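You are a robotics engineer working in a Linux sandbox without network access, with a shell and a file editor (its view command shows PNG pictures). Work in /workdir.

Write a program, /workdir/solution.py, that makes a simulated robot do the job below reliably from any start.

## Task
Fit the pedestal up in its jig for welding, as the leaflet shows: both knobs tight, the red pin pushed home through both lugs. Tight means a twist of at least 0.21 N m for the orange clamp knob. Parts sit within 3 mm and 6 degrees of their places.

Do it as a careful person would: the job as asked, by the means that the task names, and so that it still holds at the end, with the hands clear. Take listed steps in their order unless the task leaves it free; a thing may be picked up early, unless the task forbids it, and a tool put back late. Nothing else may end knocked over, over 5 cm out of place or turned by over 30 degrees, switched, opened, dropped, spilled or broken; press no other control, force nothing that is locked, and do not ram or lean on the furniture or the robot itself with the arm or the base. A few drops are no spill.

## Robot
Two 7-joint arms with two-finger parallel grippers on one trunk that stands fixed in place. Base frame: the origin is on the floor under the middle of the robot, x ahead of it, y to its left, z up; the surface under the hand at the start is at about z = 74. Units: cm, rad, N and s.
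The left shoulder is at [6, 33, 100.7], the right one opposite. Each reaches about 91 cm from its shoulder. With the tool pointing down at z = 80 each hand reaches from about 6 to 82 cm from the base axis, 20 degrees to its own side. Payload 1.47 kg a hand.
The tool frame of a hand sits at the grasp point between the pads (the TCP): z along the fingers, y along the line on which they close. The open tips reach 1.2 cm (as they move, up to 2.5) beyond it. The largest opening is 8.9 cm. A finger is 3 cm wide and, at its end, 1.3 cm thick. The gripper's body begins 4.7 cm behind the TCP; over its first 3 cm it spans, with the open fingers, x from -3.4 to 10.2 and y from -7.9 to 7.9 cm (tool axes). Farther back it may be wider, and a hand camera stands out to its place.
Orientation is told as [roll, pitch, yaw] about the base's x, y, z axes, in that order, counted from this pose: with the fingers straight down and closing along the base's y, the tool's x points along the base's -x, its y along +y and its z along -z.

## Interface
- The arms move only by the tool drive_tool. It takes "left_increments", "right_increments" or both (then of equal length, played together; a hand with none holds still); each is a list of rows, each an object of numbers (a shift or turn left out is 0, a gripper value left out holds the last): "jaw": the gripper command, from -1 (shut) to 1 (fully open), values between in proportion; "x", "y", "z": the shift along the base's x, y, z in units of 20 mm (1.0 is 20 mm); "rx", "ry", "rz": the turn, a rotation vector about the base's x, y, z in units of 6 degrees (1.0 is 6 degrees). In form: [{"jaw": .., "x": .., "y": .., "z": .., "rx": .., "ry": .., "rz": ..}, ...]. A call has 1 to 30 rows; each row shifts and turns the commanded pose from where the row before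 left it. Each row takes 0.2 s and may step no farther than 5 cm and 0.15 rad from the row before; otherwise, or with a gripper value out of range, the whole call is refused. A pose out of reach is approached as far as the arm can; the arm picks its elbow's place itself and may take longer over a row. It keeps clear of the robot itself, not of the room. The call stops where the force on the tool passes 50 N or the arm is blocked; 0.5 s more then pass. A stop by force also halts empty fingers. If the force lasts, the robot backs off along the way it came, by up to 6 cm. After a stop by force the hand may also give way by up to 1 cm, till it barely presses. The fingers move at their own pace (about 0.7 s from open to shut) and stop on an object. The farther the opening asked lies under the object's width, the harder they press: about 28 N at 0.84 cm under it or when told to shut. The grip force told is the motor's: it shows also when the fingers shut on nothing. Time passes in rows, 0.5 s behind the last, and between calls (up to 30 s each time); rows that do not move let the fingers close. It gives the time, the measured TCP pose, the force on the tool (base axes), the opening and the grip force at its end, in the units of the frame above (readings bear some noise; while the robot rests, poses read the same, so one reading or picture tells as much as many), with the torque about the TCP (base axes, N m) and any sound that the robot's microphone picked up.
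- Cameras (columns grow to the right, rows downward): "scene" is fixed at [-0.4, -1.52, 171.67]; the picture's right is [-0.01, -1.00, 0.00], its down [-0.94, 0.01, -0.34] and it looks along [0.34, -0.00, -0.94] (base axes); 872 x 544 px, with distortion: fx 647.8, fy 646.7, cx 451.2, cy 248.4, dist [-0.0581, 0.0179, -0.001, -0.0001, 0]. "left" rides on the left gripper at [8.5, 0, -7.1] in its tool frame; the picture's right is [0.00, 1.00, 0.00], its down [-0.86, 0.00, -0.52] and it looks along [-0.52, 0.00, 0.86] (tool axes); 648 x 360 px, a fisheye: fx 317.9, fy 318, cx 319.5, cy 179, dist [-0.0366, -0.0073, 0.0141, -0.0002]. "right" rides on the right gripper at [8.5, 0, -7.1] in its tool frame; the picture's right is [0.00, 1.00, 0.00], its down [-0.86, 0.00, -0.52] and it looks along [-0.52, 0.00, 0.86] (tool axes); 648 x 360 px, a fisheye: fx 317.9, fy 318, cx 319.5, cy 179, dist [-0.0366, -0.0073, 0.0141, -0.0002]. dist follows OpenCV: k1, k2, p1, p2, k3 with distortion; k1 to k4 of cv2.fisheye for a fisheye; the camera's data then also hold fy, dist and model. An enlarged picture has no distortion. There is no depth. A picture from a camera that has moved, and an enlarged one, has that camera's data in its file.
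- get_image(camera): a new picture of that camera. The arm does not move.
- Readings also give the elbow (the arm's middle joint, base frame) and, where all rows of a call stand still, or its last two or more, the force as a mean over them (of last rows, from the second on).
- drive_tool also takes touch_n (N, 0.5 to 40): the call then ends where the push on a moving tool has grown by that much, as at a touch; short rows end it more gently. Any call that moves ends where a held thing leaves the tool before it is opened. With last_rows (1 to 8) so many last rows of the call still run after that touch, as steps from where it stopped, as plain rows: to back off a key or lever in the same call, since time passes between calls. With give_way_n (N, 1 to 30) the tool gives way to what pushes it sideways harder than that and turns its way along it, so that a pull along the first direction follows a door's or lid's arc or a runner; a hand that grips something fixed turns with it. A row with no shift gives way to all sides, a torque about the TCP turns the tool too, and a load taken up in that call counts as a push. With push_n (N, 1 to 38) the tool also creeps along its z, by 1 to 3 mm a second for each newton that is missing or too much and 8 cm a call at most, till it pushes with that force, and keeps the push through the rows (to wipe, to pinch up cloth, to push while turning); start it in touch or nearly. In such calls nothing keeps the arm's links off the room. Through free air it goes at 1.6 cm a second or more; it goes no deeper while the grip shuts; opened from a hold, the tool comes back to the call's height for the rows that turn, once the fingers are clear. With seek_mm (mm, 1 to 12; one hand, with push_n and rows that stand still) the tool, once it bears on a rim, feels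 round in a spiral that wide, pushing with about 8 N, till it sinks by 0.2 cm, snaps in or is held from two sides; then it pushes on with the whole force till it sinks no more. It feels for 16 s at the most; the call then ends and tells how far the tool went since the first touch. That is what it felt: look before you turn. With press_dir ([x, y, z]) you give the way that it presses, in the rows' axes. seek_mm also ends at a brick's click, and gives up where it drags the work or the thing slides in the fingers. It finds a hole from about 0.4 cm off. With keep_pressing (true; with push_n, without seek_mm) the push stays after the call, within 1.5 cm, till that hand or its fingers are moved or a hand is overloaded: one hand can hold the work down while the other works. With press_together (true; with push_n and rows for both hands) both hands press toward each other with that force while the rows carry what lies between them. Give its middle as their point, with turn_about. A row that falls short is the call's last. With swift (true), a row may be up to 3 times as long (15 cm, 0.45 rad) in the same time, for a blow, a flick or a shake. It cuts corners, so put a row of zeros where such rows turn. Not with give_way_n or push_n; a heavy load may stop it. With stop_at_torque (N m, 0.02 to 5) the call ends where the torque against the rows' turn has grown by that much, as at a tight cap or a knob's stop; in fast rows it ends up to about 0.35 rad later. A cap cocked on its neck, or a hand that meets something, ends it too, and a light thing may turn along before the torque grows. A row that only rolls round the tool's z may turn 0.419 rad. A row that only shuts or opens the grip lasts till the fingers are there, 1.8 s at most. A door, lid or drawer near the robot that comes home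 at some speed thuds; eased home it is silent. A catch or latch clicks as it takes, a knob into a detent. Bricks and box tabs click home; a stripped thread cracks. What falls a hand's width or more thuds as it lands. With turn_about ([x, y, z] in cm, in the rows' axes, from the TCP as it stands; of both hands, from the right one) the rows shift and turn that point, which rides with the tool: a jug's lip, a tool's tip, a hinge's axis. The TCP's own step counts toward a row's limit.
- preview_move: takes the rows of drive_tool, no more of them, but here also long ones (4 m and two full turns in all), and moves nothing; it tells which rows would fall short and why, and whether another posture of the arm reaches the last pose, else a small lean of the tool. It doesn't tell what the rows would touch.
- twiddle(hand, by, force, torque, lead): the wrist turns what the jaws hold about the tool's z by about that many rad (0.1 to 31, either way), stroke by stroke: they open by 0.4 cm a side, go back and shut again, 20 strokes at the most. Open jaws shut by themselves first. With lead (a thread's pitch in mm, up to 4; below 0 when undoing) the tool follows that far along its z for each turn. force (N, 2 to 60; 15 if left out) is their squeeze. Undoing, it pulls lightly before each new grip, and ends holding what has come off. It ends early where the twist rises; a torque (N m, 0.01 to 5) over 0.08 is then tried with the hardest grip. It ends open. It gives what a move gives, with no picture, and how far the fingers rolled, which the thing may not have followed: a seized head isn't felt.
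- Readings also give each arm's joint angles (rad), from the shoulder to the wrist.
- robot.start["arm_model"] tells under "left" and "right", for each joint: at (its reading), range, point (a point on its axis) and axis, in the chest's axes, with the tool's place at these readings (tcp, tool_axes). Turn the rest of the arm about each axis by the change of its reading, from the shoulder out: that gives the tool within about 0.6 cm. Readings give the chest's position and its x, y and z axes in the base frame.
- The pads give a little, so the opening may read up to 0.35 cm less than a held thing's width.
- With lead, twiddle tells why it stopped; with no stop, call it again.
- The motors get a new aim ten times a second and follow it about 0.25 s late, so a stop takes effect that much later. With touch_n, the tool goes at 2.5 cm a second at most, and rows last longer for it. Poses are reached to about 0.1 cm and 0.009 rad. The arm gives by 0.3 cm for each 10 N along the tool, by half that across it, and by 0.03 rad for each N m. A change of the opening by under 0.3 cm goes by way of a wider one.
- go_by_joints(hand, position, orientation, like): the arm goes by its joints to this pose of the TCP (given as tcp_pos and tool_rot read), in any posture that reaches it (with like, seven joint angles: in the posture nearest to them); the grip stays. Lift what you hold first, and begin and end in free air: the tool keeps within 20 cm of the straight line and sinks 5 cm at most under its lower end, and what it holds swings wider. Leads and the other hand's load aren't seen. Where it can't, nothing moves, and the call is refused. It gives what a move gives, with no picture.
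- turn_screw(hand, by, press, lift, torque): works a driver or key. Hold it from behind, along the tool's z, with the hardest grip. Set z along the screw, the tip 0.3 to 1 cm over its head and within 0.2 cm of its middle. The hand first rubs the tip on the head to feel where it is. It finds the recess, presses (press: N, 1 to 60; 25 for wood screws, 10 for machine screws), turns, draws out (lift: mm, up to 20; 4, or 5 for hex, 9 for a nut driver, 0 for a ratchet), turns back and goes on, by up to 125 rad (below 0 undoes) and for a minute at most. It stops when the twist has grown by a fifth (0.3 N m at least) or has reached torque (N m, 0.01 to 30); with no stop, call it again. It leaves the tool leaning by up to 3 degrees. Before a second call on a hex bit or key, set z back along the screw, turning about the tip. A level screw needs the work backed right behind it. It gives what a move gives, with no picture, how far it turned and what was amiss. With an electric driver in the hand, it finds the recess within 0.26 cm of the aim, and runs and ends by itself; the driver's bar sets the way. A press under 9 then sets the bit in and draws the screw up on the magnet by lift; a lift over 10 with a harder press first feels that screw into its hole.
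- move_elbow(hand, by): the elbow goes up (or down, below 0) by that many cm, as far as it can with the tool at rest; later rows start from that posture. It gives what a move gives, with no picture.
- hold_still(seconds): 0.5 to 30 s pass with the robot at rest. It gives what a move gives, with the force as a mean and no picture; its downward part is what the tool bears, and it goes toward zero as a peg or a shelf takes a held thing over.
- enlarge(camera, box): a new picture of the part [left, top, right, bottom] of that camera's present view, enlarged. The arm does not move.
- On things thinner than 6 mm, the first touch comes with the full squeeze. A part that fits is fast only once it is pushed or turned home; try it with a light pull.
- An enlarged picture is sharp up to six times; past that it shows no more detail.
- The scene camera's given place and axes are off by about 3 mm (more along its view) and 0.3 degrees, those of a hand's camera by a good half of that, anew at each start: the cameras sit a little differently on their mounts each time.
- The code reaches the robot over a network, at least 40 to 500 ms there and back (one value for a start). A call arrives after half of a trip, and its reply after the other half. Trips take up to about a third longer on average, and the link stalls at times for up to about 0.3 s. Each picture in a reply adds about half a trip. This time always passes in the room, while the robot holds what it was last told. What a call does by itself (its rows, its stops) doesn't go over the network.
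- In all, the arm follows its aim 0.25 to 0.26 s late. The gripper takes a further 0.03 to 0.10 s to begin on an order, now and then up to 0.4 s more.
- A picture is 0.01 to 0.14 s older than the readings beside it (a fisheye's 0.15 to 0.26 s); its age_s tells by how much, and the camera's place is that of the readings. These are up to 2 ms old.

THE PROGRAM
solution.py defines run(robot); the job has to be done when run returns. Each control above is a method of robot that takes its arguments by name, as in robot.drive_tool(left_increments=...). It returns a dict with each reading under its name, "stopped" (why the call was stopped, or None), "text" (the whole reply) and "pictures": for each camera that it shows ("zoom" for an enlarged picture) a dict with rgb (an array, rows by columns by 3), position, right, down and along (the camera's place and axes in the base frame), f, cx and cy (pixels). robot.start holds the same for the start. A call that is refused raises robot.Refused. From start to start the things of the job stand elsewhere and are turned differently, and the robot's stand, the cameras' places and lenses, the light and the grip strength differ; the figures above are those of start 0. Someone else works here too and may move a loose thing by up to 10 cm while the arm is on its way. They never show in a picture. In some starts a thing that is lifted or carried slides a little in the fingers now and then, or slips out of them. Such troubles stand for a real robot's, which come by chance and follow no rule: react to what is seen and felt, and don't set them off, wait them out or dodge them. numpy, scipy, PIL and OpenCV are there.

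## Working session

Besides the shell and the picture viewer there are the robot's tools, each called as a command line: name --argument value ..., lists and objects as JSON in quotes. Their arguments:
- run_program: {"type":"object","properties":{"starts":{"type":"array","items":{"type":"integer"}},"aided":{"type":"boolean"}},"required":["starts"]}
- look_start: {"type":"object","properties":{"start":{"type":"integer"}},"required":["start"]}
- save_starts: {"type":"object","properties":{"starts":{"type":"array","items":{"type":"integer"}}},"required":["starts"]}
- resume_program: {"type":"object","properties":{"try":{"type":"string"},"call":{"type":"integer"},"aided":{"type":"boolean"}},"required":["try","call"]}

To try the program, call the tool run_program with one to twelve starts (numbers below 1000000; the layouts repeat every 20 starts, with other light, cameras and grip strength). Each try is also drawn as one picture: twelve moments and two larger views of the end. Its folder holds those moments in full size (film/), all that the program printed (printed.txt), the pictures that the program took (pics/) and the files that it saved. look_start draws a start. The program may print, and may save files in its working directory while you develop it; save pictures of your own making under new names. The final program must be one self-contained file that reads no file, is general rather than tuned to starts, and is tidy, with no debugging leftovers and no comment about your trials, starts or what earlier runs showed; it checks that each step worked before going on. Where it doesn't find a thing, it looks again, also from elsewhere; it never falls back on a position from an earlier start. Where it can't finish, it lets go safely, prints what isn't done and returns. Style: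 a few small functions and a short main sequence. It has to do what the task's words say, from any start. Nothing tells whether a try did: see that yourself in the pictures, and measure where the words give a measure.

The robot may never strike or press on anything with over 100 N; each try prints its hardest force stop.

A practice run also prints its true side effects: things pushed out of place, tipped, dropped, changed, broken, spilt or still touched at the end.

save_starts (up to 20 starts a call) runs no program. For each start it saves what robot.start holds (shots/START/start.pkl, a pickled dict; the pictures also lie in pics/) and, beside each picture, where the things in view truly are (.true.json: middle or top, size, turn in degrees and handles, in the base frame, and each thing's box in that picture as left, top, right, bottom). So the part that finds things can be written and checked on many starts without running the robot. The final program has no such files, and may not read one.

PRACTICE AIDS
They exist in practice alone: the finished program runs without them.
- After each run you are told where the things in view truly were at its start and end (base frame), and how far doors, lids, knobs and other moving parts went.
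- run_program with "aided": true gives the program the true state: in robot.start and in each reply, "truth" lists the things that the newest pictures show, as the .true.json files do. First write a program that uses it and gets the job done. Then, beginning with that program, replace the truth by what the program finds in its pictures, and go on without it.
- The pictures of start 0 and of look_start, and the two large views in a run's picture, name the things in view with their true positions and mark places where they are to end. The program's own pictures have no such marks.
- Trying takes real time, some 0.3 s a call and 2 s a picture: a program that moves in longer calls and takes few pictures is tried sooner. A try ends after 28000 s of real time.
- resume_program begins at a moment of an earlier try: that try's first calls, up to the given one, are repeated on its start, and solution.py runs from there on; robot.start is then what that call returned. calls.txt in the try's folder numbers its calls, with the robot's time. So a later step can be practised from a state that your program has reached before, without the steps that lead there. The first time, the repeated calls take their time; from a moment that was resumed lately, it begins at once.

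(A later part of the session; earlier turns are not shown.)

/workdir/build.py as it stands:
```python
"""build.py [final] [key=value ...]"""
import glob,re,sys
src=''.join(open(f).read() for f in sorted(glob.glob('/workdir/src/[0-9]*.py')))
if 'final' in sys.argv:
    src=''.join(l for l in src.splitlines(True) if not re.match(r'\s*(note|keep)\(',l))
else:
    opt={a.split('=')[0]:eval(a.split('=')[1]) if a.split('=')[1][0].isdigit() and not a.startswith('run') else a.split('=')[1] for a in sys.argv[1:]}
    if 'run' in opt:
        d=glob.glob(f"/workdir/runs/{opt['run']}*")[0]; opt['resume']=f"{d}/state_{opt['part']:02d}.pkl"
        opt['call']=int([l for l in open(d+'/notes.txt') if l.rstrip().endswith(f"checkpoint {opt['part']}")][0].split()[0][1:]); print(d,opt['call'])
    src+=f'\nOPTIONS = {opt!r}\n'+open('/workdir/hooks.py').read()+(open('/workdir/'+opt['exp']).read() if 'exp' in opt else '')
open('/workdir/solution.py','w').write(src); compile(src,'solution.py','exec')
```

```bash
cd /workdir && cat src/70_job.py hooks.py; cat s.sh n.sh sum.sh
```

```text
# ---------------------------------------------------------------- putting a part in its place

DECK = 2 * PLATE + WEB_HEIGHT
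PLACES = [("foot plate", shift(z=PLATE / 2)),
          *[("knob", shift(s * STUD_X, 0, PLATE)) for s in BOTH],
          *[("web", shift(0, s * WEB_Y, PLATE) @ STANDING) for s in BOTH],
          *[("rib", shift(s * RIB_X, 0, PLATE) @ ACROSS) for s in BOTH],
          ("top plate", shift(z=DECK - PLATE / 2)),
          *[("lug", shift(s * LUG_X, 0, DECK) @ ACROSS) for s in BOTH],
          ("pin", shift(-LUG_X - 0.3, 0, DECK + EYE_HEIGHT) @ turn(Y, -QUARTER))]
RESTS_ON = {"web": "foot plate", "rib": "web", "top plate": "web", "lug": "top plate", "pin": "lug"}
# How far out of its seat a part first meets others, and how far out it is left for screwing or pressing home.
ENGAGEMENT = {"foot plate": STUD_HEIGHT, "knob": STUD_HEIGHT - PLATE, "web": TAB, "rib": WEB_HEIGHT,
              "top plate": TAB, "lug": TAB, "pin": PIN_LENGTH}
LEFT_OUT = {"knob": 1.1, "pin": 0.9}
TIGHT_TORQUE, SEATED, PLAY, UPRIGHT_ANGLE = 0.3, 0.28, 0.35, 0.1


def seat_for(cell, kind, place):
    """Where the part belongs, going by the measured poses of the parts that take it."""
    design = cell.jig.pose @ place
    errors = [offset(design, thing.pose @ inverse(thing.place) @ place)
              for thing in cell.fitted() if thing.kind == RESTS_ON.get(kind)]
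    return design @ twist(np.mean(errors, 0)) if errors else design


def way_out(cell, kind):
    """Axes whose z is the direction in which a part leaves its seat."""
    return (cell.jig.pose @ turn(Y, -QUARTER * (kind == "pin")))[:3, :3]


def standing_out(cell, part, seat):
    return (part.pose - seat)[:3, 3] @ way_out(cell, part.kind)[:, 2]


def sits(cell, part, seat, out=0.0):
    """Whether the part is in its seat, or in line with it and at most this far out."""
    *aside, along = (part.pose - seat)[:3, 3] @ way_out(cell, part.kind)
    tilt = offset(seat, part.alike(seat))[3:5 if SYMMETRIES[part.kind] is ROUND else 6]
    note("sits", part.kind, np.r_[aside, along], tilt)
    return -SEATED < along < out + SEATED and math.hypot(*aside) < PLAY and np.linalg.norm(tilt) < UPRIGHT_ANGLE


def watch(cell, arm, part):
    """Pictures of a part at the jig from the hand that works and, if it can get a view, from the other one."""
    observer = cell.other(arm)
    observing = go_to_view(cell, observer, transform(cell.jig.pose, (0, 0, 5)), -0.8 * observer.side, 0.95, 36.0, True)
    return [cell.look(each, part.middle(), view_radius(part)) for each in [observer] * observing + [arm]]


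def hover(cell, arm, seat, out):
    """Holds the part in line with its seat, this far out, and measures it there. Returns its pose in the seat."""
    part = arm.load
    for above in (3.0, 0.0):
        pose = seating(cell, arm, part, arm.grip, seat, slack=0.3)
        if pose is None:
            raise Trouble(f"the {part.kind} cannot be set down with this grip")
        travel(cell, arm, frame(out * way_out(cell, part.kind)[:, 2] + above * Z) @ pose @ arm.grip.pose)
        measure_load(cell, arm, watch(cell, arm, part))
    return pose


def lower(cell, arm, seat):
    """Lowers the load into its seat, feeling round for the way in where it bears on a rim. Whether it got there."""
    part, left_out = arm.load, LEFT_OUT.get(arm.load.kind, 0)
    stopped = arm.move(shift(z=0.8 * left_out - 0.1 - standing_out(cell, part, seat)) @ arm.aim, 0.25, touch_n=8)
    note("lowered", (part.pose - seat)[:3, 3], stopped and stopped[:30], arm.readings[arm.hand + "_force"], arm.readings[arm.hand + "_ft_torque"])
    if part.kind == "foot plate" and standing_out(cell, part, seat) < STUD_HEIGHT / 2:
        return True
    if standing_out(cell, part, seat) > left_out + 0.2:
        arm.drive([arm.aim] * 2, push_n=8, seek_mm=3, press_dir=[0, 0, -1])
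        arm.aim = arm.pose
        note("sought", (part.pose - seat)[:3, 3], arm.readings["text"][-400:])
    measure_load(cell, arm, watch(cell, arm, part))
    return sits(cell, part, seat, left_out)


def slide_pin(cell, arm, seat, unloaded, end):
    """Slides the pin in short steps till it stands out by end. False if it jams.

    It is steered to ride lightly on the floor of the eyes, so that it neither lifts nor cocks a lug.
    """
    axes, way, jams = way_out(cell, "pin"), np.sign(end - standing_out(cell, arm.load, seat)), 0
    for _ in range(30):
        out, force = standing_out(cell, arm.load, seat), (arm.mean_force() - unloaded) @ axes
        note("pin", round(out, 2), force.round(1))
        if way * (out - end) > -0.06:
            return True
        jammed = -way * force[2] > 3.5
        jams += jammed
        if jams > 2:
            break
        aside = np.clip(0.025 * (force[:2] - (1.5 * (out < PIN_LENGTH - 0.7), 0)), -0.06, 0.06)
        step = way * (-0.5 if jammed else min(0.5, abs(out - end)))
        arm.move(frame(axes @ (*aside, step)) @ arm.aim, 0.125, touch_n=6)
    return False


def thread_pin(cell, arm, seat):
    """Slides the pin through both eyes. False if it jammed and was drawn out again."""
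    unloaded = arm.mean_force()
    for _ in range(2):
        if not slide_pin(cell, arm, seat, unloaded, 0.2):
            break
        measure_load(cell, arm, watch(cell, arm, arm.load))
        if standing_out(cell, arm.load, seat) < 0.5:
            return True
    if slide_pin(cell, arm, seat, unloaded, PIN_LENGTH + 0.3):
        return False
    release(arm)
    raise Trouble("the pin is stuck")


def insert(cell, arm, seat):
    """Feels the held part into its seat. If it does not get there it is drawn back, measured and tried anew."""
    part, way, clear = arm.load, way_out(cell, arm.load.kind)[:, 2], ENGAGEMENT[arm.load.kind]
    for _ in range(4):
        tool = hover(cell, arm, seat, clear + 1.2) @ arm.grip.pose
        arm.move(frame(way * (clear + 1.2)) @ tool, 0.7)
        arm.move(frame(way * (clear + 0.3)) @ tool, 0.5, touch_n=8)
        if (thread_pin if part.kind == "pin" else lower)(cell, arm, seat):
            return
        arm.move(frame(way * (clear + 1.2 - standing_out(cell, part, seat))) @ arm.aim, 0.3)
    raise Trouble(f"the {part.kind} does not go into its place")


def tighten(arm):
    arm.load = None
    for _ in range(5):
        reply = arm.call("twiddle", hand=arm.hand, by=31.0, force=15.0, torque=TIGHT_TORQUE, lead=PITCH_MM)
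        arm.aim = arm.pose
        note("twiddle", reply["stopped"], reply["fingers rolled"], arm.pose[:3, 3])
        if "twist" in (reply["stopped"] or ""):
            return
    raise Trouble("the knob does not get tight")


def measure_placed(cell, arm, part):
    views = watch(cell, arm, part)
    seen = fit(part, views, 0.3, (0.4, 0.4, 0.4, 0.05, 0.05, 0.05), cell.things)
    note("placed", part.kind, part.middle(), seen)
    keep(cell, "placed", part, views)
    if seen < SEEN:
        raise Trouble(f"the {part.kind} does not show in its place")


def press_pin(cell, arm, pin, seat):
    """Presses the pin's head home with the side of the shut fingers."""
    way, grip = way_out(cell, "pin")[:, 2], grip_at((0.7, 0, PIN_HEAD + FINGER / 2), X, Y, 0)
    pose = seating(cell, arm, pin, grip, seat, slack=0.3)
    if pose is None:
        raise Trouble("the pin's head is out of reach")
    for depth in (0.2, 0.3, 0.4):
        start, end = (frame(way * out) @ pose @ grip.pose for out in (standing_out(cell, pin, seat) + 0.7, -depth))
        arm.set_opening(0)
        travel(cell, arm, shift(z=APPROACH) @ start)
        arm.move(start, 0.7, touch_n=6)
        stopped = arm.move(end, 0.125, touch_n=6)
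        note("pressed", (arm.pose - end)[:3, 3], stopped, arm.mean_force())
        pin.pose = frame(-way * standing_out(cell, pin, seat)) @ pin.pose
        arm.drive(line(arm.aim, start, 0.5) + line(start, shift(z=APPROACH) @ start, 1.0))
        arm.set_opening(OPEN)
        measure_placed(cell, arm, pin)
        if standing_out(cell, pin, seat) < 0.1:
            return


# ---------------------------------------------------------------- the job

MAX_SETBACKS = 12


def clear_jig(cell):
    """Sets the parts that lie on the jig, in the foot plate's way, down on open ground."""
    room = Thing("room", cell.jig.pose, Shape(block((-11, -5.5, -1), (11, 5.5, 10))))
    for kind, place in PLACES[1:]:
        for part in cell.loose(kind):
            if room.touches(part.points()):
                _, views = examine(cell, part, cell.jig.pose @ place)
                arm = pick_up(cell, part, cell.jig.pose @ place, views)
                arm.origin = None
                put_back(cell, arm)


def fit_part(cell, kind, place):
    seat = seat_for(cell, kind, place)
    part = min(cell.loose(kind), key=lambda thing: math.dist(thing.middle(), seat[:3, 3]), default=None) or search(cell, kind)
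    arm, views = examine(cell, part, seat)
    engaged = sits(cell, part, seat, LEFT_OUT.get(kind, 0))
    if kind == "knob" or not engaged:
        arm = pick_up(cell, part, seat, views)
        if not engaged:
            insert(cell, arm, seat)
        if kind == "knob":
            tighten(arm)
            part.pose = seat
        release(arm)
        measure_placed(cell, arm, part)
    if kind == "pin":
        press_pin(cell, arm, part, seat)
    if not sits(cell, part, seat):
        raise Trouble(f"the {kind} does not sit in its place")
    part.pose, part.place = part.alike(seat), place


def inspect(cell):
    """Checks the pedestal from the top down, as far as a layer that holds. Parts out of place count as loose again."""
    middle = transform(cell.jig.pose, (0, 0, 4))
    views = [go_and_look(cell, arm, middle, 12, arm.side * heading, slant, 30.0) for arm in cell.arms
             for heading, slant in ((-0.7, 0.85), (-2.3, 0.6))]
    keep(cell, "inspect", None, views)
    for kind in reversed(ENGAGEMENT):
        layer = [part for part in cell.fitted() if part.kind == kind]
        for part in layer:
            seen = fit(part, views, 0.3, (0.4, 0.4, 0.4, 0.05, 0.05, 0.05), cell.things)
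            note("inspected", kind, seen)
            if seen < SEEN - 0.1 or not sits(cell, part, seat_for(cell, kind, part.place)):
                part.place = None
        if any(part.place is not None for part in layer):
            return


def free_hands(cell):
    """Puts back what is held, and draws the hands away from whatever they are near."""
    for arm in sorted(cell.arms, key=lambda arm: arm.load is not None):
        if arm.load:
            put_back(cell, arm)
        elif not passes(cell, arm, arm.pose):
            release(arm)


def still_to_fit(cell):
    return [(kind, place) for kind, place in PLACES if not any(part.place is place for part in cell.things)]


def assemble(cell):
    """Fits the parts in the leaflet's order, and takes stock after each setback and at the end."""
    setback = None
    for _ in range(MAX_SETBACKS):
        try:
            if setback:
                free_hands(cell)
            if isinstance(setback, Lost):
                find_again(cell, setback.part)
            if not cell.fitted():
                clear_jig(cell)
            elif setback:
                inspect(cell)
            while still_to_fit(cell):
                fit_part(cell, *still_to_fit(cell)[0])
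            inspect(cell)
            if not still_to_fit(cell):
                return
            setback = None
        except Trouble as trouble:
            note("SETBACK", trouble)
            setback = trouble
    raise setback or Trouble("parts do not stay in their places")


def run(robot):
    cell = Cell(robot)
    try:
        survey(cell)
        assemble(cell)
    except (Trouble, robot.Refused) as trouble:
        print(f"Stopped: {trouble}. Not fitted: {', '.join(kind for kind, _ in still_to_fit(cell))}.")
    with contextlib.suppress(Trouble, robot.Refused):
        free_hands(cell)
    for arm in cell.arms:
        with contextlib.suppress(Trouble, robot.Refused):
            park(cell, arm)

# ======== development hooks (not part of the final program)
import pickle as _pk, time as _time, os as _os
np.set_printoptions(precision=3, suppress=True, linewidth=200)
_S = {"n": 0, "k": 0, "cell": None, "log": None}
def note(*a):
    c = _S["cell"]
    if _S["log"] is None: _S["log"] = open("notes.txt", "w")
    f = lambda x: ("%.3f" % x) if isinstance(x, float) else str(np.array(x)) if isinstance(x, (list, tuple, np.ndarray)) else str(x).replace("\n", " | ")
    print("#%d t%.0f c%.0f" % (_S["n"], c.arms[0].readings["t"] if c else 0, _time.process_time()), *map(f, a), file=_S["log"], flush=True)
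def _pack(t):
    return dict(kind=t.kind, pose=t.pose.copy(), place=t.place, box=None if t.kind in SHAPES else [(p.low, p.high) for p in t.shape.prisms])
def keep(cell, tag, part, views):
    _S["k"] += 1
    d = dict(tag=tag, call=_S["n"], part=cell.things.index(part) if part in cell.things else None, things=[_pack(t) for t in cell.things], truth=cell.arms[0].readings.get("truth"),
             views=[dict(rgb=cv2.imencode(".jpg", v.rgb, [1, 97, cv2.IMWRITE_JPEG_SAMPLING_FACTOR, cv2.IMWRITE_JPEG_SAMPLING_FACTOR_444])[1], given=v.given, mount=v.mount.copy(), f=v.focal, c=v.centre, screens=[_pack(t) for t in v.screens]) for v in views])
    _pk.dump(d, open("k%03d_%s_%s.pkl" % (_S["k"], tag, part.kind.split()[0] if part else ""), "wb"))
def checkpoint(cell, index):
    _pk.dump(dict(things=[_pack(t) for t in cell.things], mounts=[a.mount for a in cell.arms], start=_S["start"], index=index, corner=cell.corner), open("state_%02d.pkl" % index, "wb")); note("checkpoint", index)
class _Counting:
    def __init__(s, robot): s.r = robot; s.start = robot.start; s.Refused = robot.Refused
    def __getattr__(s, name):
        def call(**k):
            r = getattr(s.r, name)(**k); _S["n"] += 1; return r
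        return call
_init = Cell.__init__
def _cell_init(self, robot):
    _init(self, robot); _S["cell"] = self
Cell.__init__ = _cell_init
_run = run
def run(robot):
    import traceback
    robot = _Counting(robot)
    try:
        count = [0]
        if OPTIONS.get("resume"):
            st = _pk.load(open(OPTIONS["resume"], "rb")); now = robot.start; robot.start = st["start"]; _S["start"] = st["start"]; _S["n"] = OPTIONS["call"]; count[0] = st["index"]
            def _resumed(cell):
                cell.arms[0].readings.update({k: v for k, v in now.items() if k != "pictures"}); cell.corner = st.get("corner", np.array([20., -58]))
                for a, m in zip(cell.arms, st["mounts"]): a.mount[:] = m; a.aim = a.pose
                for d in st["things"]:
                    t = Thing(d["kind"], d["pose"], d["box"] and Shape(*[block(*b) for b in d["box"]])); cell.things.append(t)
                    if d["place"] is not None: t.place = min((p for k, p in PLACES if k == t.kind), key=lambda p: mismatch(p, d["place"]))
                    if t.kind == "jig": cell.jig = t
            globals()["survey"] = _resumed
        else:
            _S["start"] = {k: v for k, v in robot.start.items() if k != "truth"}
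        del PLACES[OPTIONS.get("until", 99):]
        _fit_part = fit_part
        def _fp(cell, *a):
            checkpoint(cell, count[0]); count[0] += 1
            return _fit_part(cell, *a)
        globals()["fit_part"] = _fp
        _run(robot); note("END")
    except Exception:
        note("EXC", traceback.format_exc()[-900:]); print(traceback.format_exc()[-300:])
#!/bin/bash
# s.sh RUN : setbacks and oddities
for f in /workdir/runs/$1*/notes.txt; do echo "== $(basename $(dirname $f))"; grep -E "SETBACK|EXC|dragged|meeting|sought|refused|pressed" $f | sed -E 's/  */ /g; s/\[ /[/g; s/ c[0-9]+//' | cut -c1-${2:-100}; done
#!/bin/bash
# n.sh RUN [egrep-exclude]
for f in /workdir/runs/$1*/notes.txt; do echo "== $(basename $(dirname $f))"; grep -Ev " (${2:-drive|travel|checkpoint}) " $f | sed 's/  */ /g; s/\[ /[/g' | cut -c1-${3:-220}; done
cat /tmp/a.txt /tmp/b.txt | awk '/^[0-9]/{n++; if(prev!="") ; hold=$0; shown=0; if($3=="FAIL"){print; shown=1}; next} {if(!shown){print hold; shown=1}; print} END{print n " runs"}' | cut -c1-${1:-140}
```

```bash
cd /workdir && ./s.sh 033 130; python3 build.py run=033_start108 part=4; grep -n checkpoint runs/033_start108/notes.txt
```

```text
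== 033_start108
#198 t734 SETBACK the web slipped out of the fingers
#239 t846 dragged [0.776 2.898 0. ] [47.97 9.43 77.31] [-0.1 -2.4 7.7]
#252 t878 dragged [-1.035 3.864 0. ] [47.2 12.83 77.28] [0. -4.4 6.9]
#266 t908 dragged [-0.776 2.898 0. ] [47.35 12.05 77.29] [0.5 -4.4 8.7]
#279 t941 dragged [-1.294 4.83 0. ] [46.71 14. 77.21] [-1.3 -4.8 8.7]
#295 t972 SETBACK the web is not where it was
#334 t1085 dragged [0. 3. 0.] [47.64 12.73 77.29] [-1.5 -3.6 6.6]
#347 t1113 dragged [0.518 -1.932 0. ] [47.84 8.43 77.32] [-2.6 2.3 9.1]
#360 t1146 dragged [-1.035 3.864 0. ] [47. 11.79 77.28] [-0.4 -4.9 9. ]
#373 t1173 dragged [-0.776 -2.898 0. ] [47.12 7.43 77.28] [-0.8 4.2 8.8]
#382 t1187 SETBACK there is no way to grasp the web
#406 t1246 dragged [0. 6. 0.] [47.34 13.04 77.29] [-1.4 -4.3 6.7]
#419 t1276 dragged [-0. -2. 0.] [47.24 8.55 77.29] [-1.8 2.5 9.7]
#432 t1307 dragged [0.518 1.932 0. ] [47.98 10.29 77.31] [0. -1.5 8.1]
#445 t1344 dragged [-1.414 1.414 0. ] [46.83 11.22 77.27] [2.1 -3.4 6.6]
#454 t1357 SETBACK there is no way to grasp the web
#479 t1415 dragged [-0. -2. 0.] [47.34 8.7 77.24] [-3.1 3.4 11.2]
#492 t1445 dragged [-0.776 2.898 0. ] [46.87 11. 77.27] [0.9 -4.5 6.8]
#505 t1477 dragged [0. 2. 0.] [47.18 12.16 77.27] [-1.3 -4.7 7.2]
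#518 t1506 dragged [0. 2. 0.] [47.12 12.21 77.28] [-2.1 -4.5 8.6]
#527 t1521 SETBACK there is no way to grasp the web
#552 t1577 dragged [0. 2. 0.] [47.32 12.14 77.28] [-2.4 -4.5 8.9]
#565 t1604 dragged [-0. -2. 0.] [47.44 8.6 77.31] [-0.9 2.4 8.9]
#578 t1635 dragged [-0.776 2.898 0. ] [46.96 10.95 77.28] [1.1 -4.7 7.7]
#591 t1671 dragged [0. 2. 0.] [47.18 12.27 77.3 ] [-0.5 -3.6 8.7]
#600 t1684 SETBACK there is no way to grasp the web
#625 t1740 dragged [-0. -2. 0.] [47.41 8.48 77.25] [-1.4 2.6 9.9]
#638 t1770 dragged [-0.776 2.898 0. ] [46.98 11.2 77.26] [1.2 -0.7 6.8]
#651 t1801 dragged [1. -1.732 0. ] [47.98 9.54 77.31] [-1.9 1.9 8.4]
#664 t1837 dragged [-0. -2. 0.] [47.93 7.49 77.33] [-1.9 1.5 7.2]
#673 t1851 SETBACK there is no way to grasp the web
#698 t1910 dragged [0. 2. 0.] [47.99 9.33 77.31] [-1. -1.1 7.5]
#711 t1941 dragged [-1.5 2.598 0. ] [46.73 11.49 77.27] [1. -4.3 6.1]
#724 t1973 dragged [0. 3. 0.] [47.53 12.51 77.31] [-2.1 -4.9 9.8]
#737 t2001 dragged [0. 3. 0.] [47.68 12.58 77.33] [-1.1 -3.9 7.9]
#753 t2026 SETBACK there is no way to grasp the web
#778 t2086 dragged [-0.776 2.898 0. ] [47.15 12.34 77.27] [-0.4 -4.6 7.6]
#791 t2114 dragged [-0. -2. 0.] [47.33 8.7 77.3 ] [-2.5 3.9 10.7]
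#804 t2146 dragged [-0.776 2.898 0. ] [46.85 11.03 77.28] [-0.7 -4.2 7.1]
#817 t2184 dragged [-0. -6. 0.] [47.27 4.51 77.32] [-0.3 1.3 9.2]
#826 t2198 SETBACK there is no way to grasp the web
#851 t2259 dragged [0. 8. 0.] [47.39 12.18 77.27] [0.8 -2.8 2.6]
#864 t2287 dragged [0.518 -1.932 0. ] [47.87 8.3 77.32] [-3.6 3.5 8.2]
#877 t2320 dragged [-1.035 3.864 0. ] [47.07 11.83 77.28] [-1. -4.4 7.6]
#890 t2357 dragged [-1.035 -3.864 0. ] [46.8 6.02 77.28] [-0.6 -0.3 8.1]
#899 t2371 SETBACK there is no way to grasp the web
#924 t2430 dragged [0. 6. 0.] [47.08 11.65 77.27] [0.6 -3.3 8.6]
#937 t2460 dragged [0.776 -2.898 0. ] [48.1 8.77 77.3 ] [-1.4 3.6 8.8]
#950 t2494 dragged [-1.553 -5.796 0. ] [46.71 2.64 77.26] [-0.4 -0.6 8.7]
#963 t2532 dragged [1.553 5.796 0. ] [48.27 8.08 77.33] [-2.4 -3.1 8.6]
#972 t2547 SETBACK there is no way to grasp the web
#997 t2609 dragged [-0. -6. 0.] [48.21 1.51 77.32] [-0.4 5.4 8.7]
#1010 t2644 dragged [0. 6. 0.] [48.36 8.37 77.3 ] [-1.4 -1.1 8.8]
#1023 t2681 dragged [-1.294 4.83 0. ] [47.07 12.8 77.29] [1.1 -2.3 7. ]
#1036 t2710 dragged [1.035 -3.864 0. ] [48.22 8.84 77.34] [-0.9 -0.3 6.9]
#1045 t2724 SETBACK there is no way to grasp the web
== 033_start111
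#372 t1012 sought [-0.246 0.179 0.082] 7] | right_elbow: [-13.63, -19.82, 118.85] | left joints allow a turn about the tool's z of
#460 t1157 SETBACK the lug is not where it was
#501 t1258 meeting [31. -10.711 79.711] [-0. -0.785 -1.571] [0.785 0. 0. ]
#531 t1314 sought [0.054 -0.13 0.171] 0.328] | right_elbow: [6.58, -32.87, 130.68] | right joints allow a turn about the tool's z 
#685 t1542 pressed [-0.01 0.085 -0.004] None [0.14 -2.2 0.23]
/workdir/runs/033_start108 228
53:#51 t114 c100 checkpoint 0
85:#87 t199 c113 checkpoint 1
154:#131 t430 c127 checkpoint 2
201:#178 t672 c147 checkpoint 3
253:#228 t818 c225 checkpoint 4
339:#323 t1056 c314 checkpoint 5
405:#395 t1214 c346 checkpoint 6
473:#468 t1386 c380 checkpoint 7
541:#541 t1549 c410 checkpoint 8
609:#614 t1712 c441 checkpoint 9
677:#687 t1880 c476 checkpoint 10
751:#767 t2057 c512 checkpoint 11
819:#840 t2228 c545 checkpoint 12
887:#913 t2399 c578 checkpoint 13
955:#986 t2577 c614 checkpoint 14
```

resume_program --try "033_start108" --call 228

```text
start 108: the program ran to its end; ended at 1711 s after 500 calls; force stops 0; side effects: none; picture: runs/034_start108/film.png
truly, at the start (base frame, cm): long foot plate middle [25.3, 0.6, 74.3], turned 99.0 degrees; short top plate middle [44.8, 24.3, 75.3], turned -143.0 degrees; long web middle [52.5, 18.0, 77.5], turned -90.0 degrees; cross rib middle [52.5, -3.5, 76.9], turned -90.0 degrees; eye lug middle [52.5, -14.0, 76.8], turned -90.0 degrees; long web middle [52.5, 6.0, 77.5], turned -90.0 degrees; cross rib middle [52.5, -8.5, 76.9], turned -90.0 degrees; eye lug middle [52.5, -19.0, 76.8], turned -90.0 degrees; red gauge pin middle [40.4, -27.0, 76.4], turned 0.0 degrees; orange clamp knob middle [36.4, -38.4, 75.6], turned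 -111.0 degrees; orange clamp knob middle [29.8, -30.0, 75.6], turned 156.0 degrees; pedestal leaflet middle [71.9, -3.6, 87.3], turned -89.0 degrees
truly, at the end (base frame, cm): long foot plate middle [37.0, -3.0, 76.7], turned 90.0 degrees; short top plate middle [37.0, -2.9, 82.3], turned -90.0 degrees; long web middle [35.6, -3.0, 79.5], turned -90.0 degrees; cross rib middle [37.0, 0.5, 79.5], turned -90.0 degrees; eye lug middle [37.0, -5.2, 84.5], turned 90.0 degrees; long web middle [38.4, -3.0, 79.5], turned -90.0 degrees; cross rib middle [37.0, -6.4, 79.5], turned -90.0 degrees; eye lug middle [37.0, -0.6, 84.5], turned -90.0 degrees; red gauge pin middle [37.0, -3.5, 85.1], turned 0.0 degrees; orange clamp knob middle [37.0, 5.0, 78.6], turned -134.0 degrees; orange clamp knob middle [37.0, -11.0, 78.6], turned -5.0 degrees; yellow plug middle [43.7, 47.2, 74.8], turned 0.0 degrees; blue plug middle [39.3, 45.2, 74.8], turned 0.0 degrees; red plug middle [34.9, 45.8, 74.8], turned 0.0 degrees; white plug middle [30.5, 44.9, 74.8], turned 0.0 degrees; green plug middle [26.1, 47.8, 74.8], turned 0.0 degrees
```

```bash
cd /workdir && ./n.sh 034 "drive|travel|checkpoint|in hand|sits" 170 | head -50; tail -3 runs/034_start108/notes.txt | cut -c1-200
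```

```text
== 034_start108
#235 t830 c18 located web [46.805 5.031 74.495] 0.795
#238 t834 c19 over web [46.803 5.022 74.497] 0.731
#239 t837 c20 grasp left 1.170 [0.079 0.007 -1.599]
#241 t841 c20 down [-0.037 0.127 0.189 0.004 -0. -0. ]
#242 t842 c20 shut 5.010 [-0.078 0.075 0.094 -0.003 0.005 0.001]
#242 t842 c25 meeting [44.008 10.768 79.232] [-0.785 -0.005 0. ] [0.785 -0.008 0.003]
#252 t865 c26 grasp right 0.000 [0.785 -0.008 0.007]
#254 t869 c26 down [0.012 0.018 0.177 0.001 -0.001 -0.001]
#255 t870 c26 shut 0.450 [-0.008 0.003 0.149 0.001 -0.002 -0.001]
#276 t908 c29 lowered [0.072 -0.042 0.111] None [-1.5 -1.5 4. ] [-0.06 0.04 0.01]
#287 t921 c31 placed web [38.382 -2.944 79.45 ] 0.810
#294 t935 c34 located web [52.449 18.026 77.445] 0.824
#297 t941 c37 over web [52.46 18.023 77.447] 0.888
#298 t945 c37 grasp right 0.000 [0. 0. -1.566]
#300 t950 c37 down [0.067 0.001 0.037 -0. 0.001 0.003]
#301 t951 c37 shut 0.490 [0.057 0.011 0.047 -0. 0.001 0.003]
#317 t972 c40 lowered [0.057 -0.033 0.463] stopped in row 4 (right hand): [1.1 -0.3 0.1] [0.01 -0.04 0.01]
#318 t982 c40 sought [0.142 -0.179 -0.007] , -0.81] | right_elbow: [11.69, -27.32, 129.58] | right joints allow a turn about the tool's z of: [3.84, -2.269] | the right t
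#329 t995 c43 placed web [35.604 -2.983 79.47 ] 0.847
#336 t1012 c51 located rib [52.559 -8.511 76.893] 0.785
#339 t1017 c54 over rib [52.471 -8.511 76.893] 0.744
#340 t1021 c54 grasp right 0.000 [0. -0. -1.565]
#342 t1025 c54 down [0.021 -0.021 0.123 0. -0.002 0.002]
#343 t1026 c54 shut 5.820 [0.011 -0.021 0.083 0. -0.002 0.002]
#357 t1046 c56 lowered [0.014 -0.051 0.043] stopped in row 22 (right hand) [-0.1 0.2 0.7] [0.02 0.04 0.02]
#368 t1058 c59 placed rib [36.998 -6.403 79.51 ] 0.708
#375 t1069 c61 located rib [52.558 -3.506 76.9 ] 0.736
#378 t1074 c64 over rib [52.479 -3.519 76.902] 0.779
#379 t1078 c64 grasp right 0.000 [0. 0. -1.564]
#381 t1082 c64 down [0.019 -0.039 0.162 0.003 -0. -0.002]
#382 t1083 c64 shut 5.820 [0.029 -0.029 0.112 0.003 -0. -0.002]
#396 t1103 c66 lowered [0.006 -0.081 -0.014] None [-1.3 -2. 3.1] [-0.05 0.03 0.03]
#407 t1115 c68 placed rib [37.039 0.404 79.521] 0.708
#417 t1139 c73 located top plate [44.836 24.224 75.3 ] 0.874
#420 t1146 c76 over top plate [44.825 24.21 75.314] 0.896
#421 t1150 c77 grasp right 0.500 [-0.23 0.001 -2.491]
#423 t1154 c77 down [-0.072 -0.029 0.064 0.002 -0.001 0. ]
#424 t1155 c77 shut 5.820 [-0.082 -0.05 0.058 0.004 -0.001 0. ]
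#439 t1176 c80 lowered [0.038 -0.003 0.078] None [0.4 -0.1 1.6] [-0.1 0.05 -0.02]
#450 t1189 c83 placed top plate [36.988 -3.023 82.303] 0.781
#457 t1204 c88 located lug [52.441 -13.936 76.767] 0.656
#460 t1214 c90 over lug [52.477 -14.014 76.767] 0.937
#461 t1218 c90 grasp right 0.000 [0. -0. -0.007]
#463 t1222 c90 down [-0.033 0.024 0.038 0.002 -0.002 0. ]
#464 t1223 c90 shut 0.610 [-0.013 0.024 0.058 0.002 -0.002 0. ]
#478 t1242 c92 lowered [0.07 0.041 0.042] None [-0.9 0.6 0.3] [-0.01 -0.02 -0.02]
#489 t1254 c94 placed lug [37.12 -5.314 84.41 ] 0.919
#496 t1266 c96 located lug [52.49 -19.005 76.768] 0.666
#499 t1271 c98 over lug [52.495 -19.001 76.768] 0.937
#728 t1711 c184 drive left [-0.013 -0.033  0.026 -0.001  0.003 -0.002] None 
#728 t1711 c184 travel left [ 42.  50. 114.] [-0.403 -0.244 -0.033  1.801 -0.005  1.583 -0.433] 114.000
#728 t1711 c184 END
```

View /workdir/runs/034_start108/film.png

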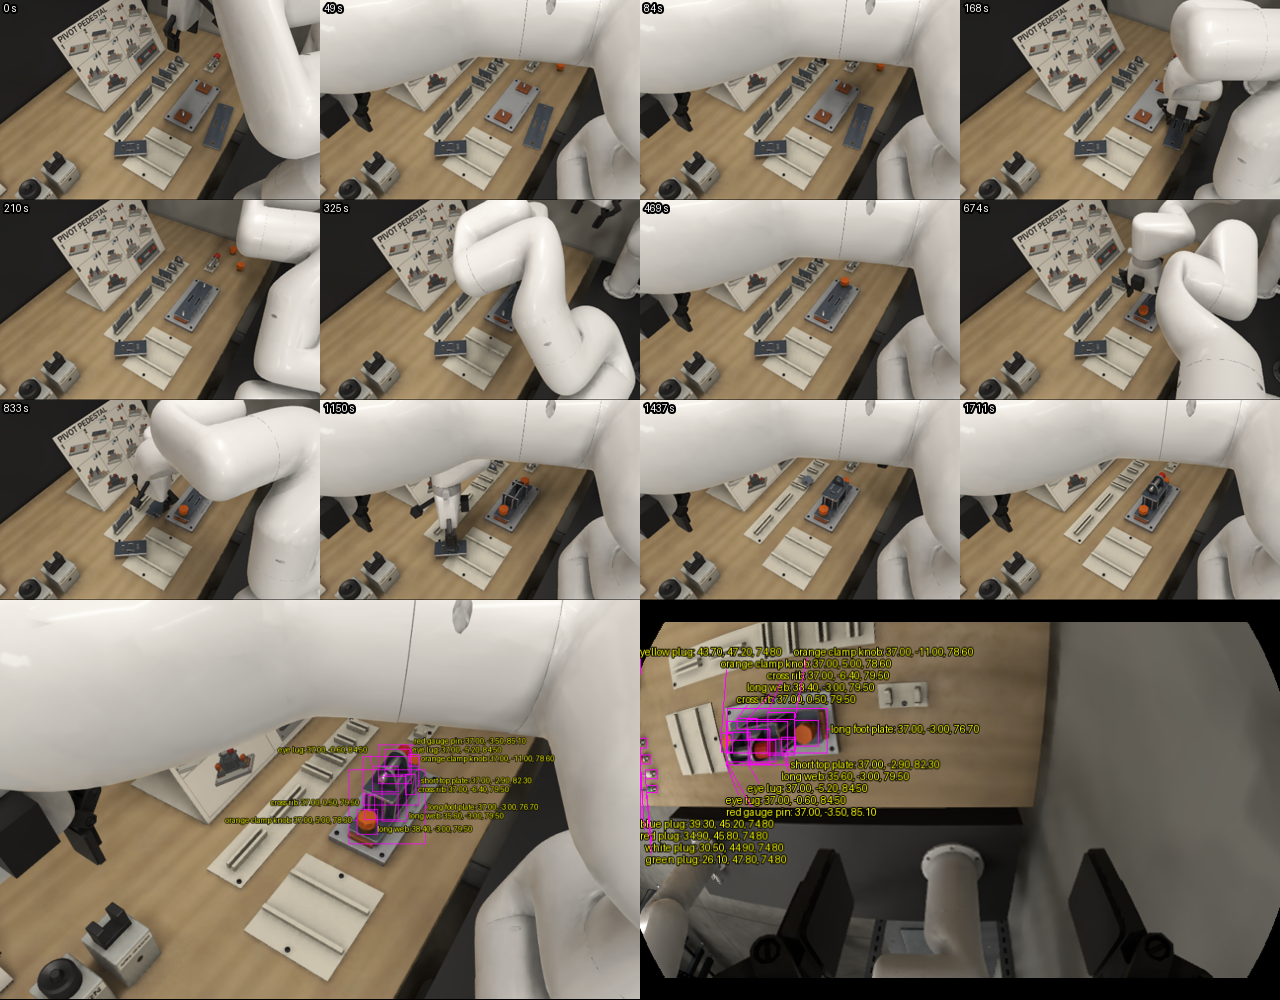

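```bash
cd /workdir && ./s.sh 034 130; ./n.sh 034 "drive|travel|checkpoint|in hand|sits|pin" 150 | sed -n 51,90p; grep -E "located web|find" runs/033_start108/notes.txt | sed 's/  */ /g' | cut -c1-90 | awk 'NR>9 && NR<40'
```

```text
== 034_start108
#242 t842 meeting [44.008 10.768 79.232] [-0.785 -0.005 0. ] [0.785 -0.008 0.003]
#318 t982 sought [0.142 -0.179 -0.007] , -0.81] | right_elbow: [11.69, -27.32, 129.58] | right joints allow a turn about the tool'
#504 t1282 SETBACK the lug slipped out of the fingers
#550 t1392 SETBACK the lug slipped out of the fingers
#593 t1488 meeting [29. 1.412 83.847] [0. 0.886 1.571] [0.886 0. 0. ]
#707 t1674 pressed [0.026 0.002 0.021] None [-0.07 -1.71 0.19]
#500 t1274 c98 grasp right 0.000 [-0. -0. -3.141]
#502 t1279 c98 down [0.015 0.059 0.019 -0. 0.003 0.002]
#503 t1280 c98 shut 0.570 [-0.085 0.009 0.039 -0. 0.003 0.002]
#504 t1282 c98 SETBACK the lug slipped out of the fingers
#520 t1308 c117 find lug 0.476 [64.43 -11.657 80.813] [-0.552 0.467 0.691] [0.47 0.44 0. 0.23 0.48]
#520 t1308 c133 find lug 0.649 [52.883 -18.986 76.803] [0.006 1. 0.001] [0.65 0.33 0. 0.31 0.65]
#533 t1360 c135 inspected lug 0.806
#540 t1370 c136 located lug [52.912 -19.069 76.767] 0.660
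#543 t1376 c138 over lug [52.91 -19.02 76.771] 0.935
#544 t1379 c138 grasp right 0.000 [-0. -0. -3.139]
#546 t1383 c138 down [-0.03 0.02 0.072 -0. 0. 0.001]
#547 t1384 c138 shut 0.600 [-0.04 0.01 0.052 -0. 0.001 0.001]
#550 t1392 c139 SETBACK the lug slipped out of the fingers
#566 t1417 c157 find lug 0.743 [50.885 -6.661 75.611] [-0.016 -0.424 0.906] [0.74 0.74 0.74 0.74 0.74]
#579 t1458 c159 inspected lug 0.838
#586 t1471 c161 located lug [50.835 -6.667 75.69 ] 0.792
#589 t1480 c162 over lug [50.826 -6.664 75.692] 0.837
#590 t1482 c162 grasp left 0.600 [-0.011 -0.237 -1.54 ]
#592 t1486 c162 down [-0.095 0.077 -0.033 -0.002 -0.001 0.001]
#593 t1488 c162 shut 4.400 [-0.104 0.157 -0.145 -0.007 0.002 -0.002]
#593 t1488 c168 meeting [29. 1.412 83.847] [0. 0.886 1.571] [0.886 0. 0. ]
#603 t1516 c169 grasp right 0.000 [0.906 0. 0.03 ]
#605 t1520 c169 down [-0.015 -0.066 0.08 -0.002 0.001 0.005]
#606 t1521 c169 shut 0.600 [0.005 -0.048 0.054 0. -0.007 0.001]
#623 t1549 c172 lowered [0.015 0.027 0.005] None [0.8 -0.1 1. ] [-0.01 -0.06 -0.06]
#634 t1561 c173 placed lug [37.035 -0.699 84.394] 0.940
#645 t1580 c177 grasp right 0.900 [0.046 -0.004 -1.571]
#647 t1584 c177 down [0.038 -0.05 0.063 0.002 0.004 0.001]
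#648 t1585 c177 shut 2.380 [0.028 0.002 0.035 0.001 0.004 0.001]
#707 t1674 c181 pressed [0.026 0.002 0.021] None [-0.07 -1.71 0.19]
#728 t1711 c184 END
#215 t764 c187 find web 0.170 [56.157 -9.406 82.08 ] [-0.462 -0.6 0.653] [0.17 0.17 0.13 0
#215 t764 c204 find web 0.242 [43.866 2.514 80.303] [0.865 0.452 0.219] [0.15 0.14 0.2 0. 
#215 t764 c222 find web 0.757 [47.057 6.741 74.392] [ 0.021 -0.074 0.997] [0.76 0.76 0.75 
#235 t831 c228 located web [46.993 6.781 74.587] 0.802
#248 t861 c235 located web [48.001 9.297 74.597] 0.770
#262 t893 c241 located web [47.887 9.694 74.575] 0.816
#275 t923 c247 located web [47.968 9.703 74.64 ] 0.680
#289 t957 c254 located web [46.736 16.567 75.81 ] 0.184
#295 t972 c255 located web [46.568 17.591 74.619] 0.225
#308 t994 c276 find web 0.185 [33.84 5.452 77.502] [-0.309 -0.69 0.655] [0.1 0.19 0.14 0. 
#308 t994 c293 find web 0.177 [45.363 20.598 77.644] [-0.002 0.908 0.42 ] [0.12 0.18 0. 0.
#308 t994 c311 find web 0.654 [47.574 10.06 74.552] [ 0.026 -0.075 0.997] [0.65 0.65 0.58 
#330 t1070 c317 located web [47.523 9.989 74.615] 0.811
#343 t1099 c323 located web [47.239 10.415 74.554] 0.789
#356 t1130 c330 located web [47.786 8.427 74.572] 0.797
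#369 t1158 c335 located web [47.513 10.169 74.548] 0.795
#382 t1187 c342 located web [47.265 7.367 74.573] 0.810
#402 t1228 c349 located web [47.253 7.373 74.582] 0.811
#415 t1259 c355 located web [47.144 10.634 74.576] 0.797
#428 t1293 c362 located web [47.328 8.593 74.564] 0.822
#441 t1328 c369 located web [47.931 10.164 74.586] 0.819
#454 t1357 c376 located web [47.25 10.714 74.552] 0.796
#475 t1400 c383 located web [47.24 10.679 74.579] 0.795
#488 t1429 c390 located web [47.395 8.615 74.547] 0.807
#501 t1463 c396 located web [47.012 10.632 74.52 ] 0.820
#514 t1492 c401 located web [46.999 10.641 74.518] 0.820
#527 t1521 c407 located web [47.154 10.557 74.526] 0.814
#548 t1562 c413 located web [47.162 10.517 74.565] 0.821
#561 t1590 c419 located web [47.182 10.578 74.546] 0.790
#574 t1621 c425 located web [47.509 8.536 74.559] 0.820
```

```bash
cd /workdir && python3 build.py run=033_start108 part=5 until=4
```

```text
/workdir/runs/033_start108 323
```

resume_program --try "033_start108" --call 323

```text
start 108: the program ran to its end; ended at 1334 s after 128 calls; force stops 0; side effects: none; picture: runs/035_start108/film.png
truly, at the start (base frame, cm): long foot plate middle [25.3, 0.6, 74.3], turned 99.0 degrees; short top plate middle [44.8, 24.3, 75.3], turned -143.0 degrees; long web middle [52.5, 18.0, 77.5], turned -90.0 degrees; cross rib middle [52.5, -3.5, 76.9], turned -90.0 degrees; eye lug middle [52.5, -14.0, 76.8], turned -90.0 degrees; long web middle [52.5, 6.0, 77.5], turned -90.0 degrees; cross rib middle [52.5, -8.5, 76.9], turned -90.0 degrees; eye lug middle [52.5, -19.0, 76.8], turned -90.0 degrees; red gauge pin middle [40.4, -27.0, 76.4], turned 0.0 degrees; orange clamp knob middle [36.4, -38.4, 75.6], turned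 -111.0 degrees; orange clamp knob middle [29.8, -30.0, 75.6], turned 156.0 degrees; pedestal leaflet middle [71.9, -3.6, 87.3], turned -89.0 degrees
truly, at the end (base frame, cm): long foot plate middle [37.0, -3.0, 76.7], turned 90.0 degrees; short top plate middle [44.8, 24.3, 75.3], turned -144.0 degrees; long web middle [52.5, 18.0, 77.5], turned -90.0 degrees; cross rib middle [52.5, -3.5, 76.9], turned -90.0 degrees; eye lug middle [52.5, -14.0, 76.8], turned -90.0 degrees; long web middle [38.4, -3.0, 79.5], turned -90.0 degrees; cross rib middle [52.5, -8.5, 76.9], turned -90.0 degrees; eye lug middle [52.5, -19.0, 76.8], turned -90.0 degrees; red gauge pin middle [40.4, -27.0, 76.4], turned 0.0 degrees; orange clamp knob middle [37.0, 5.0, 78.6], turned -134.0 degrees; orange clamp knob middle [37.0, -11.0, 78.6], turned -5.0 degrees; yellow plug middle [43.7, 47.2, 74.8], turned 0.0 degrees; blue plug middle [39.3, 45.2, 74.8], turned 0.0 degrees; red plug middle [34.9, 45.8, 74.8], turned 0.0 degrees; white plug middle [30.5, 44.9, 74.8], turned 0.0 degrees; green plug middle [26.1, 47.8, 74.8], turned 0.0 degrees
```

```bash
cd /workdir && ./n.sh 035 "drive|travel|checkpoint|in hand|sits|pin" 170
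```

```text
== 035_start108
#330 t1067 c17 located web [45.691 7.437 74.538] 0.199
#336 t1082 c19 located web [45.754 7.446 74.603] 0.193
#336 t1082 c19 SETBACK the web is not where it was
#350 t1108 c39 find web 0.755 [47.052 15.978 74.402] [0.004 -0.087 0.996] [0.75 0.26 0.76 0.41 0.45]
#363 t1151 c42 inspected knob 0.700
#363 t1151 c43 inspected knob 0.714
#370 t1165 c45 located web [47.047 15.972 74.49 ] 0.824
#375 t1185 c51 dragged [-1. -5.5 -0.167] 14 [46.23 10.49 77.19] [2.1 2. 6.3]
#384 t1200 c53 located web [46.392 10.425 74.467] 0.833
#387 t1204 c54 over web [46.394 10.41 74.467] 0.794
#388 t1207 c55 grasp left 0.800 [0.069 0.008 -1.601]
#390 t1211 c55 down [0.021 0.011 0.138 0.002 0.001 0.003]
#391 t1212 c55 shut 6.080 [-0.018 0.018 0.058 0.002 0.001 0.004]
#391 t1212 c60 meeting [29.001 1.768 79.232] [-0.785 -0.001 0. ] [0.785 -0.001 0. ]
#401 t1237 c62 grasp right 3.400 [0.792 -0.006 0.002]
#403 t1241 c62 down [-0.02 0.02 0.154 0.003 0.001 -0.002]
#404 t1242 c62 shut 0.490 [-0.06 -0.043 0.104 0.003 0.001 -0.002]
#424 t1280 c64 lowered [0.067 -0.022 0.527] stopped in row 4 (right hand): [0.7 -1.3 -0.9] [-0.08 0. -0.03]
#425 t1290 c64 sought [0.139 -0.14 0.113] ] | right_elbow: [11.76, -28.83, 129.88] | right joints allow a turn about the tool's z of: [4.014, -1.92] | the right tool went
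#436 t1303 c66 placed web [38.392 -2.997 79.462] 0.830
#449 t1327 c69 inspected web 0.805
#451 t1333 c69 END
```

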